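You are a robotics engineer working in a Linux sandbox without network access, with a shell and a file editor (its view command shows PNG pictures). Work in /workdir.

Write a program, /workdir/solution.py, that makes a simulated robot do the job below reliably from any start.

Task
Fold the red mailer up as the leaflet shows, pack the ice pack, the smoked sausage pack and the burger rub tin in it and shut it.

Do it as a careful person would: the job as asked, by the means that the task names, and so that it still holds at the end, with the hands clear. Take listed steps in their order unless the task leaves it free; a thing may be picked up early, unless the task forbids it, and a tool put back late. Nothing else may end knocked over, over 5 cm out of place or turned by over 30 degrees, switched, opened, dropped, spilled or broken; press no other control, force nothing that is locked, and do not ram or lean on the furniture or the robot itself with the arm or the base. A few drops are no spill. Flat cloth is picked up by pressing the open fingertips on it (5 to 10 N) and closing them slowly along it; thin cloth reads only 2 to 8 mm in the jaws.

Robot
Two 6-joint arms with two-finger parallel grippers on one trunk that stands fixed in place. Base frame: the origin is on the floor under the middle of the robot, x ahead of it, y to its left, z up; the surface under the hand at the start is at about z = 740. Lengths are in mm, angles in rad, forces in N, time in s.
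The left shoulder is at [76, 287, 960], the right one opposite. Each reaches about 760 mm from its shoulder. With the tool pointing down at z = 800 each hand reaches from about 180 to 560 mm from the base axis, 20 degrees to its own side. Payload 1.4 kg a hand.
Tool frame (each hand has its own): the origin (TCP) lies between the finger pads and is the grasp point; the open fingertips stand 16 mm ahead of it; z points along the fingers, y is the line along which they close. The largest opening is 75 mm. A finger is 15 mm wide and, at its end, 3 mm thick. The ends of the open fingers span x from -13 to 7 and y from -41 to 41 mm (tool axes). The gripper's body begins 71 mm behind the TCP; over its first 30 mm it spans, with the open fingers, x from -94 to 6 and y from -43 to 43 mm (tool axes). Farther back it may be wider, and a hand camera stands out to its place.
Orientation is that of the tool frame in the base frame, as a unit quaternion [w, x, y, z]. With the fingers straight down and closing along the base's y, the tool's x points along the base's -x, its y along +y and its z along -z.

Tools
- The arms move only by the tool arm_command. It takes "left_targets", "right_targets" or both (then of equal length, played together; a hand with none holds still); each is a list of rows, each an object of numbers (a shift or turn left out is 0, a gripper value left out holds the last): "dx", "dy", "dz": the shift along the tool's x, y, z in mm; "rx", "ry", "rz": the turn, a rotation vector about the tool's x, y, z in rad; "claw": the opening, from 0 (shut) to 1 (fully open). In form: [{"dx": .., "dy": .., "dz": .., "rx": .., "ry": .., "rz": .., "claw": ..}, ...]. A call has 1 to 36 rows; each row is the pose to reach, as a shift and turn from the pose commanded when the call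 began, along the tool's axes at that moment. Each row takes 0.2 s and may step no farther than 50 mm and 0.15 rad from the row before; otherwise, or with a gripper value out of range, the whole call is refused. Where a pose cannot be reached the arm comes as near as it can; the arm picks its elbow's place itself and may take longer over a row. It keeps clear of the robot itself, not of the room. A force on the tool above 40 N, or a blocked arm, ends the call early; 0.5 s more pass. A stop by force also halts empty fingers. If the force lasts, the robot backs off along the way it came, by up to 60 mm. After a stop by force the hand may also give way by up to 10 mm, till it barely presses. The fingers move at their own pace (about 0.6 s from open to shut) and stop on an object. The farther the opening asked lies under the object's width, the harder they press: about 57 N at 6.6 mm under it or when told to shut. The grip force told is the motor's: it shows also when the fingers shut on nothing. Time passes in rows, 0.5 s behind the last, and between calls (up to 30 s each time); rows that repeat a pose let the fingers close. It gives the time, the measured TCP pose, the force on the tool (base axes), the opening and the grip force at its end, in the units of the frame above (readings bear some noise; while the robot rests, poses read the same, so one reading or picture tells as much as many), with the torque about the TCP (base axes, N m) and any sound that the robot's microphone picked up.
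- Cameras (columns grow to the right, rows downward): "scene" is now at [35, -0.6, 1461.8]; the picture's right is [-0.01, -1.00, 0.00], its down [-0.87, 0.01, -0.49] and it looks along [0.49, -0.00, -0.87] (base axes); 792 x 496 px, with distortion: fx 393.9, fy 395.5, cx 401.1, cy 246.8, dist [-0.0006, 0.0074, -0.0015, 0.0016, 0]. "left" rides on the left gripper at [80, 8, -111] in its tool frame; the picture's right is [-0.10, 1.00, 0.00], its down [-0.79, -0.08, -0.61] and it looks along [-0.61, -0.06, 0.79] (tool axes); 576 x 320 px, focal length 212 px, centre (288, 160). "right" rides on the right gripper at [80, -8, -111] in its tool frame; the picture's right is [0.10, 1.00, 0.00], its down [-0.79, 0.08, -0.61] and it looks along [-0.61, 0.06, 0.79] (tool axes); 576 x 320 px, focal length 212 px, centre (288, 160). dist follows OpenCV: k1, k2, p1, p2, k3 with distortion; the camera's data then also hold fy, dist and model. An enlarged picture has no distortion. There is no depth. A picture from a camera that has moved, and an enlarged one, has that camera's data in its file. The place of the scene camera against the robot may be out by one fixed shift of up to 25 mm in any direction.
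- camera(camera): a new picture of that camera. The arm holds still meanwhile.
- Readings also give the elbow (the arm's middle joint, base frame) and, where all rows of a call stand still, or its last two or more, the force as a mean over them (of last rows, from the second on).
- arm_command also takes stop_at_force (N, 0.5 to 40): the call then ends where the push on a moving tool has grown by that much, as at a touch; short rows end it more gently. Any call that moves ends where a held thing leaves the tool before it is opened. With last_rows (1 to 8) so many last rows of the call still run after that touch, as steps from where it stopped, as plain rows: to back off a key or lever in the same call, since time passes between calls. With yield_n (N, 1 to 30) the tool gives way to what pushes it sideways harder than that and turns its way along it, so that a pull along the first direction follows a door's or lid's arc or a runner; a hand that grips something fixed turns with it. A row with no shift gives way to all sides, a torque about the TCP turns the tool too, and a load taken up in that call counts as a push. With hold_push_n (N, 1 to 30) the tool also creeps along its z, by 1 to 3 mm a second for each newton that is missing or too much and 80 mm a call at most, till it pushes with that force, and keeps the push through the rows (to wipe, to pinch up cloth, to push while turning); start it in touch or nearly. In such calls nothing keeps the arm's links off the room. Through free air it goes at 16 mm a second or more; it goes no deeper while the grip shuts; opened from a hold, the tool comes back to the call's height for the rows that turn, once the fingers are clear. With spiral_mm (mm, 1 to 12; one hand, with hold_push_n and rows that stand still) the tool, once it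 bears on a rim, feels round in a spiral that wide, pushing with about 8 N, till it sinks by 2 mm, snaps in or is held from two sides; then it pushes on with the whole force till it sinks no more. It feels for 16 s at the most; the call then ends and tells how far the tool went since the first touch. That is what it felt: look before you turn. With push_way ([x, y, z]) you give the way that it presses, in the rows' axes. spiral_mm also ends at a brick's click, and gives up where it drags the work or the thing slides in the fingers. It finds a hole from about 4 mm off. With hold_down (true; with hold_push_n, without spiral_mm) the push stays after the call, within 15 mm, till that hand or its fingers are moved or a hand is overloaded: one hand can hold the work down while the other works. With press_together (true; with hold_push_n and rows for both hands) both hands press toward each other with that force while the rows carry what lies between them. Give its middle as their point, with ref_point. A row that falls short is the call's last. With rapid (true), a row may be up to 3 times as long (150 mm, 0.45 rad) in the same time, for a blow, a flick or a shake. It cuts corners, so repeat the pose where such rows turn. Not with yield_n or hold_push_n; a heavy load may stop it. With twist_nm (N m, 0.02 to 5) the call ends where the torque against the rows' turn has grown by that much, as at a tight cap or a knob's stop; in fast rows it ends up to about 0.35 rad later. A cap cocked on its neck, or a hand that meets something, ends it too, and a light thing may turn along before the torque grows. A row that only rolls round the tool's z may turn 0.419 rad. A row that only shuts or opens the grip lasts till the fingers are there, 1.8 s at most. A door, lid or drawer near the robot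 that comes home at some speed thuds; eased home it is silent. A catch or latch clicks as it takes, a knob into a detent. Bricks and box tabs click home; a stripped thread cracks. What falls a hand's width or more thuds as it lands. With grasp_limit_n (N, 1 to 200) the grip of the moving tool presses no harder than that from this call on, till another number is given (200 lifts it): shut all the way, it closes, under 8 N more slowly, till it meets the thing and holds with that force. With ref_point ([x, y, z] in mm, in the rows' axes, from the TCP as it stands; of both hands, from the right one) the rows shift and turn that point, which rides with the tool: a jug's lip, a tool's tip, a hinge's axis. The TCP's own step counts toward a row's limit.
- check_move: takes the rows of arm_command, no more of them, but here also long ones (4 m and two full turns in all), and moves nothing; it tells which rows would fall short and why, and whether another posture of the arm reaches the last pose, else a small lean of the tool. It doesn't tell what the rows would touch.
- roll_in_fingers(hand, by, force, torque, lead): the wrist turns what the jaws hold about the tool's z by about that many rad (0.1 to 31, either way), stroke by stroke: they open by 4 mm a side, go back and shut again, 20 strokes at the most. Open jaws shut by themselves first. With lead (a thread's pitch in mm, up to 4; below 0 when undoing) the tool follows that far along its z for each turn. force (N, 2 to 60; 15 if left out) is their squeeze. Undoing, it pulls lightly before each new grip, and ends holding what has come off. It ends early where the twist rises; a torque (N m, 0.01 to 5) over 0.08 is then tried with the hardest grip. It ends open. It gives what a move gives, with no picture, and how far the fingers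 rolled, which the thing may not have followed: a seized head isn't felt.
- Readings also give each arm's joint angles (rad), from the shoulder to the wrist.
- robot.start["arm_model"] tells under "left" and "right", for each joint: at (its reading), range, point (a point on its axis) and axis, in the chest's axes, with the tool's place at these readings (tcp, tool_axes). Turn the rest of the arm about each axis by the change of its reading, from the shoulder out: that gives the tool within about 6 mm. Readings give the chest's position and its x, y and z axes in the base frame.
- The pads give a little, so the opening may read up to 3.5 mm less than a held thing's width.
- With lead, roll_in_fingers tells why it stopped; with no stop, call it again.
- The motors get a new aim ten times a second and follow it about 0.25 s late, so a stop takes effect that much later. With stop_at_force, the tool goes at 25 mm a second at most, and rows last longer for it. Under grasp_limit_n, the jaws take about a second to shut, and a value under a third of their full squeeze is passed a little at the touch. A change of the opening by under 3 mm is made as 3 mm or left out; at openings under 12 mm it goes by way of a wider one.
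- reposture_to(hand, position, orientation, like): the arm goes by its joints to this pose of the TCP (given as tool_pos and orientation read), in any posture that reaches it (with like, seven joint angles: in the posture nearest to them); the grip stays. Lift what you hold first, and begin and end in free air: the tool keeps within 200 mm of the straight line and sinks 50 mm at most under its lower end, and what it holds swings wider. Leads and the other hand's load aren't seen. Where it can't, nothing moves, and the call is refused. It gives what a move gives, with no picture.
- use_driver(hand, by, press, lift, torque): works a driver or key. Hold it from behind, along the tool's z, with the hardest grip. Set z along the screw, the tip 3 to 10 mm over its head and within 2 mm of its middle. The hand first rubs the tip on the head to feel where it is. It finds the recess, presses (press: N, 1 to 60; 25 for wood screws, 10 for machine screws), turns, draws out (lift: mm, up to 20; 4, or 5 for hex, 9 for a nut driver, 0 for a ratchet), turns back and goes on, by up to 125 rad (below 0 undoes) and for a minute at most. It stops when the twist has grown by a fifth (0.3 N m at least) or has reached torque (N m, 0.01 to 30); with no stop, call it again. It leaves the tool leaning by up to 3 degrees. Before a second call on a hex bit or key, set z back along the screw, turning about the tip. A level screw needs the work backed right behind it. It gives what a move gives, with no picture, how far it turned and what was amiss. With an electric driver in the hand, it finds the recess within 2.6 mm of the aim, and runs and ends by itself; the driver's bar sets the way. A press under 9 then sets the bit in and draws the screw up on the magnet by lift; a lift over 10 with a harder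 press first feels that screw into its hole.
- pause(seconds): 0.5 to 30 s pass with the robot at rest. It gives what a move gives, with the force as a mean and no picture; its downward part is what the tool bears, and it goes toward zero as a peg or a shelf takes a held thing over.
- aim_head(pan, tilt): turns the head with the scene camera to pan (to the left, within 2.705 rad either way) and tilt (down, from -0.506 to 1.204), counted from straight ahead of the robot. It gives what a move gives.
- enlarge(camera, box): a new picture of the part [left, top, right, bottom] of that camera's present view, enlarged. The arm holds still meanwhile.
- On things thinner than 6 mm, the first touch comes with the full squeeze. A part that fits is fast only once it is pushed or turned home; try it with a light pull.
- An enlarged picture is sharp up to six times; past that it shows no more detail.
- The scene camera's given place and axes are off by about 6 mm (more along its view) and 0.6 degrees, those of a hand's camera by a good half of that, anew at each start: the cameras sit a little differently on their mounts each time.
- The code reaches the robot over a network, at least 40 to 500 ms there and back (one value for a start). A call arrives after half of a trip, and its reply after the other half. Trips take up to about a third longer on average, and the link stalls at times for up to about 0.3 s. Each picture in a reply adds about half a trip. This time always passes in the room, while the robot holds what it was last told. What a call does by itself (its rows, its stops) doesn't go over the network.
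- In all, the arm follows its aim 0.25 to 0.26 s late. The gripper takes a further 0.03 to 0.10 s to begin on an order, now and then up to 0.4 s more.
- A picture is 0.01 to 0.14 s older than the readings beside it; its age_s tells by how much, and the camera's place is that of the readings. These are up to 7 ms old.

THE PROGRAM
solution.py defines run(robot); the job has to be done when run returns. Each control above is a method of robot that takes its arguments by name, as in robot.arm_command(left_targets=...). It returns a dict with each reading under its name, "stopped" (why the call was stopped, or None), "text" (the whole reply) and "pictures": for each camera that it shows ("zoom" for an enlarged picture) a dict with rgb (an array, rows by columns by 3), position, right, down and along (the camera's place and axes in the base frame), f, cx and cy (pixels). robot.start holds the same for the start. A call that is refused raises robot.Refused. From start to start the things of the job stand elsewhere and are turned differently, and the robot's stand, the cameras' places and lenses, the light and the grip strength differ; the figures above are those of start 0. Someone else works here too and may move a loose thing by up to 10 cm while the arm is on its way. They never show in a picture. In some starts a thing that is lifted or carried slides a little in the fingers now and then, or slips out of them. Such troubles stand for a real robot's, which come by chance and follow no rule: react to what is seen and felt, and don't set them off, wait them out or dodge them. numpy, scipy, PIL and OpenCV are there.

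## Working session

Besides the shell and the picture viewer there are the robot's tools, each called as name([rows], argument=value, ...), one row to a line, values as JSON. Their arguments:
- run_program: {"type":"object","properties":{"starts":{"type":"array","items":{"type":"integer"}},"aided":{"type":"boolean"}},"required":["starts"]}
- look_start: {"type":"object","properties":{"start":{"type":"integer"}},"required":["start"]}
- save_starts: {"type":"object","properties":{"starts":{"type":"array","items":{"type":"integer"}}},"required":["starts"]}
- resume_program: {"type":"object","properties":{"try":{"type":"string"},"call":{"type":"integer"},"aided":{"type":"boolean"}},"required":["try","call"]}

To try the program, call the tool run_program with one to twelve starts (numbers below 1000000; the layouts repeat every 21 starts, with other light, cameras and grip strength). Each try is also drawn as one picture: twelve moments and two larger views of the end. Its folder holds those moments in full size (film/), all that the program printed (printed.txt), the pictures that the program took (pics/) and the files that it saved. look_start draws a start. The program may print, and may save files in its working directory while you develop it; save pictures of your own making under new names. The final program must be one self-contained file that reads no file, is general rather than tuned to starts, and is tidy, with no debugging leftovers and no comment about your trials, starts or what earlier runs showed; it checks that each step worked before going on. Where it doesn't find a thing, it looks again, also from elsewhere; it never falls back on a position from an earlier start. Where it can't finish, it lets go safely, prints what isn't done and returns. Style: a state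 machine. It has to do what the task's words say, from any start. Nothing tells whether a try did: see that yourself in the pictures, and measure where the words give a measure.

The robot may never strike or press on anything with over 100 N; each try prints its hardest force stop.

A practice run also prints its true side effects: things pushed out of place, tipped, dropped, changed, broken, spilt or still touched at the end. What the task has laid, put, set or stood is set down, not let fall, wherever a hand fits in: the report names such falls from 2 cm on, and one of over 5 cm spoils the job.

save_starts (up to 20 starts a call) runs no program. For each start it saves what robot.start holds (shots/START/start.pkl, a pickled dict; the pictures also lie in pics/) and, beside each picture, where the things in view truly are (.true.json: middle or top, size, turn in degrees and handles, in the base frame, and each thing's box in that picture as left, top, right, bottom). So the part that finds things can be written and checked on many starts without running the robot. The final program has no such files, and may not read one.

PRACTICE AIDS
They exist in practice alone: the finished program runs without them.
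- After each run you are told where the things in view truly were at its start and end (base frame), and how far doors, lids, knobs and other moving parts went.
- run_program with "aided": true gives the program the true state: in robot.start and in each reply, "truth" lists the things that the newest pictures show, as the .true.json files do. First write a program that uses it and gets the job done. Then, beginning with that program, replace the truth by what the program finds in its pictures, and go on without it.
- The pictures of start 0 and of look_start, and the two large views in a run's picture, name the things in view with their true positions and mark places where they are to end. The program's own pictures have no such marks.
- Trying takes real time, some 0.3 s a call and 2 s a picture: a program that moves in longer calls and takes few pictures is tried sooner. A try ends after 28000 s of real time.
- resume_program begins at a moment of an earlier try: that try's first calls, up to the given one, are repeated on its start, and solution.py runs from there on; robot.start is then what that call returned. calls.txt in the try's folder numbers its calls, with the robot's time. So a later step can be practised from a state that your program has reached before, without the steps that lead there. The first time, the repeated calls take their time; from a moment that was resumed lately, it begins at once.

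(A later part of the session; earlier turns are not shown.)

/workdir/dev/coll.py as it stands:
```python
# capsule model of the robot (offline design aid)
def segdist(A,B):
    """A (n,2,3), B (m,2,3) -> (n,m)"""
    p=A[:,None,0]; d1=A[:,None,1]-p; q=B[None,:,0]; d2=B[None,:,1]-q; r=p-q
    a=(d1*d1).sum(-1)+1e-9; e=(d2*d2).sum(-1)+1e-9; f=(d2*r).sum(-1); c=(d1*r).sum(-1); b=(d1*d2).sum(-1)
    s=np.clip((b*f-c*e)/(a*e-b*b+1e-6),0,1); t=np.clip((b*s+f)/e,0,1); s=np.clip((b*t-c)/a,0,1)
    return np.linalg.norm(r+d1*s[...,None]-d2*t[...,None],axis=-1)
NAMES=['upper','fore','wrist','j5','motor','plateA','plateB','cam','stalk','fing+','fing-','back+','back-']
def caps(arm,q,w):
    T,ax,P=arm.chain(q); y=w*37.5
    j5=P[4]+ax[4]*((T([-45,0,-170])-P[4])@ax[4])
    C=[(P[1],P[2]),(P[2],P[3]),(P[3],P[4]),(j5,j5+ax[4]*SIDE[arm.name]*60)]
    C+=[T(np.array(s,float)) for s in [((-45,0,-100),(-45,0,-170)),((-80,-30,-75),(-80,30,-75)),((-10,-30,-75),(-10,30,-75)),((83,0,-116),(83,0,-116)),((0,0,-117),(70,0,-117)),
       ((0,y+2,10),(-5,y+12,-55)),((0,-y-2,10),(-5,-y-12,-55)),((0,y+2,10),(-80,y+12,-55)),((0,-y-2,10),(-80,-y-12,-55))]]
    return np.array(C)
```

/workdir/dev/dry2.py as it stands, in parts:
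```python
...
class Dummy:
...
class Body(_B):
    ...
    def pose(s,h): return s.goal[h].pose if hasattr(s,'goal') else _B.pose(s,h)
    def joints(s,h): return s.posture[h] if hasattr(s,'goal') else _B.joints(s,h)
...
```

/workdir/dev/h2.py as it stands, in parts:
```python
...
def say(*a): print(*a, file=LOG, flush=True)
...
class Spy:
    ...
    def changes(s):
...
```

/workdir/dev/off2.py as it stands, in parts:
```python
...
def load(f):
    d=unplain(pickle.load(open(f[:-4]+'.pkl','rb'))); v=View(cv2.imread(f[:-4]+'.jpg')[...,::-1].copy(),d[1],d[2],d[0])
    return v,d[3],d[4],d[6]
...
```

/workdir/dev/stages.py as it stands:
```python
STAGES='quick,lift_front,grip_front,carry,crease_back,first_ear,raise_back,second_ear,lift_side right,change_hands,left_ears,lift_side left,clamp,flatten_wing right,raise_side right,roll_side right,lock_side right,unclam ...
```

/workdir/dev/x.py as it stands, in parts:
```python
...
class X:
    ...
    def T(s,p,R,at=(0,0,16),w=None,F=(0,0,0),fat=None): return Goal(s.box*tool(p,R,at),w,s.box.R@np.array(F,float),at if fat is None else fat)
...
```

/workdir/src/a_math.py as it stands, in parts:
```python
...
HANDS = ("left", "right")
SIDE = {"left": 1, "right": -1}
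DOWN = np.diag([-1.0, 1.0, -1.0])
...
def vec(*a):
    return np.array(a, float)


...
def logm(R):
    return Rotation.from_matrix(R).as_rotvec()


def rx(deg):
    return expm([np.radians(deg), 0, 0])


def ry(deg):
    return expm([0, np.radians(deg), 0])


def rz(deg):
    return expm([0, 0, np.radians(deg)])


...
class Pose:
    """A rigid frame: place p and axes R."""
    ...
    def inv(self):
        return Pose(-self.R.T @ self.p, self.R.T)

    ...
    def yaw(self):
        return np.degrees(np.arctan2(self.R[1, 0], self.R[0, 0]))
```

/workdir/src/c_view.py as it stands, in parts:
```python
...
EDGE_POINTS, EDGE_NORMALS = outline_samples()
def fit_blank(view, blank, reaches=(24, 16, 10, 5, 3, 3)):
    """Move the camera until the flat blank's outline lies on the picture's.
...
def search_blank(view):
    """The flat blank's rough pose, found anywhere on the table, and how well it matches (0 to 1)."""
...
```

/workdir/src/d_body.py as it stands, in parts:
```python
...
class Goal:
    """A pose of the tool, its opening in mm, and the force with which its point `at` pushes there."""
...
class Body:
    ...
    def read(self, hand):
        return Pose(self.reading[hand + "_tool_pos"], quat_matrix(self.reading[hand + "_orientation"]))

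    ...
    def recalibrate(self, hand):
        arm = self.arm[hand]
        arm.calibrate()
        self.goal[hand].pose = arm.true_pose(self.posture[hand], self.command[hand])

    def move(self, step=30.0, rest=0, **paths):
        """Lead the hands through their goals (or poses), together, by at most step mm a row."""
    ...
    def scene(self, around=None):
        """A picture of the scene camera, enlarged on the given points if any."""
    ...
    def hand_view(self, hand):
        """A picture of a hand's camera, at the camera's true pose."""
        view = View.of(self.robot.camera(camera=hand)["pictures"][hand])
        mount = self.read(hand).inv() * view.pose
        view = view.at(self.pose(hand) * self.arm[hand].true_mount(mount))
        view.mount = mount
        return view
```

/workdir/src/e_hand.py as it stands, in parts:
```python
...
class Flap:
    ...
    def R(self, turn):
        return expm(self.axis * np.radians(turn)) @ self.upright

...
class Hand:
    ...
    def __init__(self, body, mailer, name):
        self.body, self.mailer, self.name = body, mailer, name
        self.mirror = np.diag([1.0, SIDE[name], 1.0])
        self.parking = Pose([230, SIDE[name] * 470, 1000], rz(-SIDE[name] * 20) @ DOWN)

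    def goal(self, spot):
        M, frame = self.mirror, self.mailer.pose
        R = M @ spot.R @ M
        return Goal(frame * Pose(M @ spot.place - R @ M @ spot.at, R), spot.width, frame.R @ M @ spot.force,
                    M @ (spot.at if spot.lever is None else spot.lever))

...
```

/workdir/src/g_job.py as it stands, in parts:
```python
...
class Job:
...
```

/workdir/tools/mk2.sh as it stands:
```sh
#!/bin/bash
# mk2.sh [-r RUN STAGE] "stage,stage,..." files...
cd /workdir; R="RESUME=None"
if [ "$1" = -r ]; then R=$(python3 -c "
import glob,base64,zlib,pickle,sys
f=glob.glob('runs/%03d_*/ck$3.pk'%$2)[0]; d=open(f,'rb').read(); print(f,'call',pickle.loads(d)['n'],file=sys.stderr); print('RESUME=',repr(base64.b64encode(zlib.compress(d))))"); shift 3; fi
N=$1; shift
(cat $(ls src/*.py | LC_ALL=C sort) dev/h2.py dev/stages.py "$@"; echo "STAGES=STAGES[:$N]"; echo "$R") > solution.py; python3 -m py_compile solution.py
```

```bash
cd /workdir && cat > dev/data1.py <<'E'
SURVEY = ((370, 240, 820, 5, -45, -85), (320, 200, 870, -30, -15, -125), (340, 0, 870, -45, -50, -115),
          (430, 60, 840, -50, -45, -65), (330, 110, 890, -35, -15, -30), (290, 110, 840, -30, -35, 55),
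          (370, 40, 830, -50, 20, 45), (440, 20, 840, 5, -10, 20), (310, 210, 870, 20, -45, 35),
          (380, 80, 900, -10, -10, -40), (460, 30, 900, -25, 20, -120))
def pk(v): return (cv2.imencode('.png',v.rgb)[1],v.f,v.centre,v.pose.p,v.pose.R)
def data(s):
    b=s.body; r=b.robot; D={}
    for h in (s.left,s.right):
        try: h.move(Goal(h.parking,75),step=45)
        except OutOfReach as e: say('park',h.name,str(e)[:200]); raise
    r.aim_head(pan=0.,tilt=1.08)
    v=b.scene(); D['whole']=pk(v); box,sc=search_blank(v)
    v=b.scene(box(EDGE_POINTS)); D['zoom']=pk(v); cam,cov,cnt=fit_blank(v,box)
    turn=logm(cam.R@v.pose.R.T)[2]; fix=Pose(v.pose.p*[1,1,0],rz(-np.degrees(turn)))*Pose(-cam.p*[1,1,0],np.eye(3))
    box,cam=fix*box,fix*cam
    b.head_shift=cam.p-v.pose.p; b.head_turn=v.pose.R.T@cam.R; b.whole.pose=cam
    s.mailer.pose=box; s.off=box*r.box().inv(); D['T0']=dict(r.T); say('blank',box.p,'%.1f %.2f'%(box.yaw(),sc),cnt,list(r.T)[-5:])
    for it in s.items:
        if it.name in r.T:
            c=s.off(r.T[it.name]['centre']); D[it.name]=pk(b.scene(c+[[120,120,0],[-120,120,0],[120,-120,0],[-120,-120,0]]))
    for hand in (s.left,s.right):
        h=hand.name; arm=b.arm[h]; M=hand.mirror; D[h]=[]; cs=[]
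        for x,y,z,a1,a2,a3 in SURVEY:
            try: hand.move(Goal(Pose(M@vec(x,y,z),M@ry(a1)@rx(a2)@rz(a3)@DOWN@M),75),step=45,rest=1)
            except OutOfReach as e: say('skip',h,x,y,str(e)[:200]); continue
            v=b.hand_view(h); cam,cov,cnt=fit_blank(v,box); cs.append(cnt); rd=b.read(h)
            D[h].append((pk(v),b.joints(h),(rd.p,rd.R),(v.mount.p,v.mount.R)))
            if cnt>50: arm.sightings.append((b.joints(h),rd,v.mount,cam,cov)); b.recalibrate(h)
        say(h,cs,r.changes()); hand.move(Goal(Pose(M@vec(330,250,950),DOWN),75),hand.parking,step=45)
    D['whole2']=pk(b.scene()); D['T']=r.T; D['start']={k:v for k,v in r.start.items() if k!='pictures'}
    pickle.dump(D,open('data.pkl','wb'))
Job.data=data
STAGES=['data']
E
cat > /tmp/t.py <<'E'
import sys; sys.argv=['x','385 0 0','1','1','dev/data1.py']
exec(open('/workdir/dev/dry2.py').read())
hand=J.left; M=hand.mirror
for x,y,z,a1,a2,a3 in SURVEY:
    hand.move(Goal(Pose(M@vec(x,y,z),M@ry(a1)@rx(a2)@rz(a3)@DOWN@M),75),step=45,rest=1); print(x,y,{k:(round(v),i) for k,(v,i) in J.body.worst.items()}); J.body.worst={}
hand.move(Goal(Pose(M@vec(330,250,950),DOWN),75),hand.parking,step=45); print(J.body.worst,J.body.rows)
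for s in range(20):
    Dummy.start=pickle.load(open(W+'shots/%d/start.pkl'%s,'rb')); J=Job(Dummy()); o=[(J.body.goal[h].pose.p.round(),np.degrees(J.body.posture[h]).round()) for h in HANDS]
    for h in (J.left,J.right): h.move(Goal(h.parking,75),step=45)
    p=Dummy.start['pictures']['scene']
    print(s,*o[0],*o[1],{k:(round(v),i) for k,(v,i) in J.body.worst.items() if v<40},np.round(p['position']),round(p['f']))
E
python3 /tmp/t.py
```

```text
box 385 0 0
370 240 {'arms': (520, 'upper/upper'), 'joint': (10, 'l4'), 'body': (102, 'lfing-'), 'table': (89, 'lcam')}
320 200 {'arms': (427, 'plateA/upper'), 'joint': (17, 'l3'), 'body': (45, 'lback-'), 'table': (102, 'lcam')}
340 0 {'arms': (303, 'plateA/upper'), 'joint': (17, 'l3'), 'body': (47, 'lback-'), 'table': (103, 'lknuckle')}
430 60 {'arms': (318, 'plateA/upper'), 'joint': (22, 'l3'), 'body': (70, 'lplateA'), 'table': (77, 'lcam')}
330 110 {'arms': (375, 'back-/upper'), 'joint': (31, 'l3'), 'body': (64, 'lcam'), 'table': (87, 'lcam')}
290 110 {'arms': (386, 'cam/upper'), 'joint': (14, 'l3'), 'body': (45, 'lcam'), 'table': (76, 'lknuckle')}
370 40 {'arms': (268, 'j5/upper'), 'joint': (15, 'l6'), 'body': (41, 'lcam'), 'table': (82, 'lknuckle')}
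440 20 {'arms': (281, 'cam/upper'), 'joint': (19, 'l4'), 'body': (87, 'lcam'), 'table': (101, 'lcam')}
310 210 {'arms': (397, 'cam/upper'), 'joint': (25, 'l4'), 'body': (106, 'lfing+'), 'table': (82, 'lknuckle')}
380 80 {'arms': (395, 'fing-/upper'), 'joint': (26, 'l4'), 'body': (114, 'lfing+'), 'table': (90, 'lknuckle')}
460 30 {'arms': (273, 'j5/back+'), 'joint': (16, 'l4'), 'body': (179, 'lcam'), 'table': (148, 'lknuckle')}
{'arms': (np.float64(282.36047146701804), 'j5/back+'), 'joint': (np.float64(8.017971391868906), 'l4'), 'body': (np.float64(123.4839291119336), 'lfing-'), 'table': (np.float64(153.14512110426563), 'lknuckle')} 154
0 [ 250.  111. 1021.] [39.  7. 88. 85. 90. 39.] [ 256.  -91. 1009.] [41. 10. 87. 83. 90. 41.] {'joint': (4, 'l4')} [  35.   -1. 1462.] 394
1 [261.  85. 986.] [41. 12. 90. 78. 90. 41.] [ 286. -173. 1002.] [25.  6. 93. 81. 90. 25.] {'joint': (7, 'r4')} [  34.   -1. 1462.] 325
2 [311. 119. 975.] [32. 17. 87. 77. 90. 31.] [ 308. -131.  976.] [30. 14. 89. 76. 90. 30.] {'joint': (8, 'l4')} [  25.   19. 1456.] 327
3 [274.  -6. 952.] [50. 29. 75. 76. 90. 50.] [ 294. -333.  951.] [ -7.   2. 109.  69.  90.  -7.] {'joint': (8, 'l4')} [  40.   -4. 1467.] 348
4 [317. 101. 950.] [34. 21. 87. 74. 91. 34.] [ 330. -216.  951.] [15. 12. 98. 70. 90. 15.] {'joint': (8, 'l4')} [  35.    3. 1462.] 326
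5 [312. 121. 998.] [31. 17. 81. 82. 90. 31.] [ 349. -184.  950.] [19. 18. 90. 72. 90. 19.] {'joint': (7, 'l4')} [  31.   13. 1460.] 310
6 [311. 120. 952.] [31. 16. 93. 71. 90. 31.] [ 309. -126.  951.] [31. 15. 94. 71. 90. 30.] {'joint': (8, 'l4')} [  22.   30. 1456.] 308
7 [357. 175. 952.] [20. 20. 88. 72. 90. 20.] [ 308. -129.  952.] [30. 14. 95. 70. 90. 30.] {'joint': (8, 'l4')} [  30.   18. 1459.] 296
8 [266.  68. 983.] [43. 15. 86. 78. 90. 43.] [ 351. -179.  952.] [20. 19. 89. 72. 90. 20.] {'joint': (8, 'l4')} [  44.    7. 1472.] 311
9 [293. 413. 984.] [-22.   6.  98.  76.  91. -21.] [ 327. -293. 1011.] [ 1. 10. 87. 84. 90.  1.] {'joint': (5, 'r4')} [  44.  -25. 1474.] 384
10 [272.  30. 952.] [47. 22. 85. 73. 90. 47.] [ 315. -237. 1017.] [12.  8. 88. 84. 90. 12.] {'joint': (5, 'r4')} [  36.  -13. 1464.] 333
11 [355. 483. 952.] [-28.  25.  81.  74.  91. -28.] [ 333. -212.  951.] [15. 13. 97. 70. 90. 16.] {'joint': (8, 'l4')} [  44.  -15. 1472.] 346
12 [320. 100. 952.] [34. 20. 87. 73. 90. 34.] [ 349. -186.  952.] [19. 17. 91. 72. 90. 19.] {'joint': (8, 'r4')} [  33.    3. 1460.] 380
13 [271.  36. 989.] [46. 21. 78. 81. 90. 46.] [ 332. -216.  951.] [15. 12. 98. 69. 90. 15.] {'joint': (8, 'l4')} [  40.   -7. 1467.] 382
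14 [272.  24. 953.] [47. 23. 83. 74. 90. 47.] [ 364. -299.  952.] [ 0. 17. 92. 72. 90. -0.] {'joint': (8, 'r4')} [  43.   11. 1470.] 304
15 [358. 169. 951.] [21. 21. 86. 73. 90. 21.] [ 311. -119.  977.] [31. 16. 87. 77. 90. 31.] {'joint': (8, 'r4')} [  34.   -4. 1461.] 357
16 [385. 199. 952.] [15. 25. 81. 74. 90. 16.] [ 292. -163. 1026.] [26.  8. 85. 87. 90. 26.] {'joint': (3, 'r4')} [  34.   10. 1462.] 386
17 [272. -24. 953.] [52. 32. 70. 78. 90. 51.] [ 355. -325.  952.] [-4. 15. 94. 71. 90. -5.] {'joint': (8, 'r4')} [  34.  -12. 1462.] 374
18 [270.  39. 974.] [46. 20. 82. 78. 90. 45.] [ 316. -232.  952.] [ 13.   9. 101.  71.  90.  13.] {'joint': (8, 'r4')} [  31.  -11. 1459.] 405
19 [336. 206. 950.] [16. 14. 96. 71. 90. 16.] [ 316. -103.  951.] [33. 19. 88. 72. 90. 33.] {'joint': (8, 'l4')} [  30.   20. 1460.] 325
```

```bash
cd /workdir && python3 - <<'E'
import re
s=open('src/e_hand.py').read()
s=s.replace("self.parking = Pose([230, SIDE[name] * 470, 1000], rz(-SIDE[name] * 20) @ DOWN)",
"self.parking = self.own(Pose([265, 505, 1000], rz(45) @ ry(-14) @ rz(-65) @ DOWN))")
s=s.replace('''    def goal(self, spot):
''','''    def own(self, pose):
        return Pose(self.mirror @ pose.p, self.mirror @ pose.R @ self.mirror)

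    def goal(self, spot):
''',1)
open('src/e_hand.py','w').write(s)
E
sed -i 's/hand.move(Goal(Pose(M@vec(330,250,950),DOWN),75),hand.parking,step=45)/hand.move(Goal(Pose(M@vec(350,250,950),ry(-12)@DOWN),75),hand.parking,step=45)/' dev/data1.py /tmp/t.py
python3 /tmp/t.py | sed -n '13,18p;30,32p'; tools/mk2.sh 1 dev/data1.py
```

```text
{'arms': (np.float64(298.01744188863466), 'j5/back+'), 'joint': (np.float64(16.947053934715075), 'l4'), 'body': (np.float64(135.52131160645334), 'lfing-'), 'table': (np.float64(153.2324320104516), 'lknuckle')} 156
0 [ 250.  111. 1021.] [39.  7. 88. 85. 90. 39.] [ 256.  -91. 1009.] [41. 10. 87. 83. 90. 41.] {'joint': (4, 'l4')} [  35.   -1. 1462.] 394
1 [261.  85. 986.] [41. 12. 90. 78. 90. 41.] [ 286. -173. 1002.] [25.  6. 93. 81. 90. 25.] {'joint': (8, 'r4')} [  34.   -1. 1462.] 325
2 [311. 119. 975.] [32. 17. 87. 77. 90. 31.] [ 308. -131.  976.] [30. 14. 89. 76. 90. 30.] {'joint': (12, 'l4')} [  25.   19. 1456.] 327
3 [274.  -6. 952.] [50. 29. 75. 76. 90. 50.] [ 294. -333.  951.] [ -7.   2. 109.  69.  90.  -7.] {'joint': (14, 'l4')} [  40.   -4. 1467.] 348
4 [317. 101. 950.] [34. 21. 87. 74. 91. 34.] [ 330. -216.  951.] [15. 12. 98. 70. 90. 15.] {'joint': (15, 'l4')} [  35.    3. 1462.] 326
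16 [385. 199. 952.] [15. 25. 81. 74. 90. 16.] [ 292. -163. 1026.] [26.  8. 85. 87. 90. 26.] {'joint': (3, 'r4')} [  34.   10. 1462.] 386
17 [272. -24. 953.] [52. 32. 70. 78. 90. 51.] [ 355. -325.  952.] [-4. 15. 94. 71. 90. -5.] {'joint': (13, 'l4')} [  34.  -12. 1462.] 374
18 [270.  39. 974.] [46. 20. 82. 78. 90. 45.] [ 316. -232.  952.] [ 13.   9. 101.  71.  90.  13.] {'joint': (12, 'l4')} [  31.  -11. 1459.] 405
```

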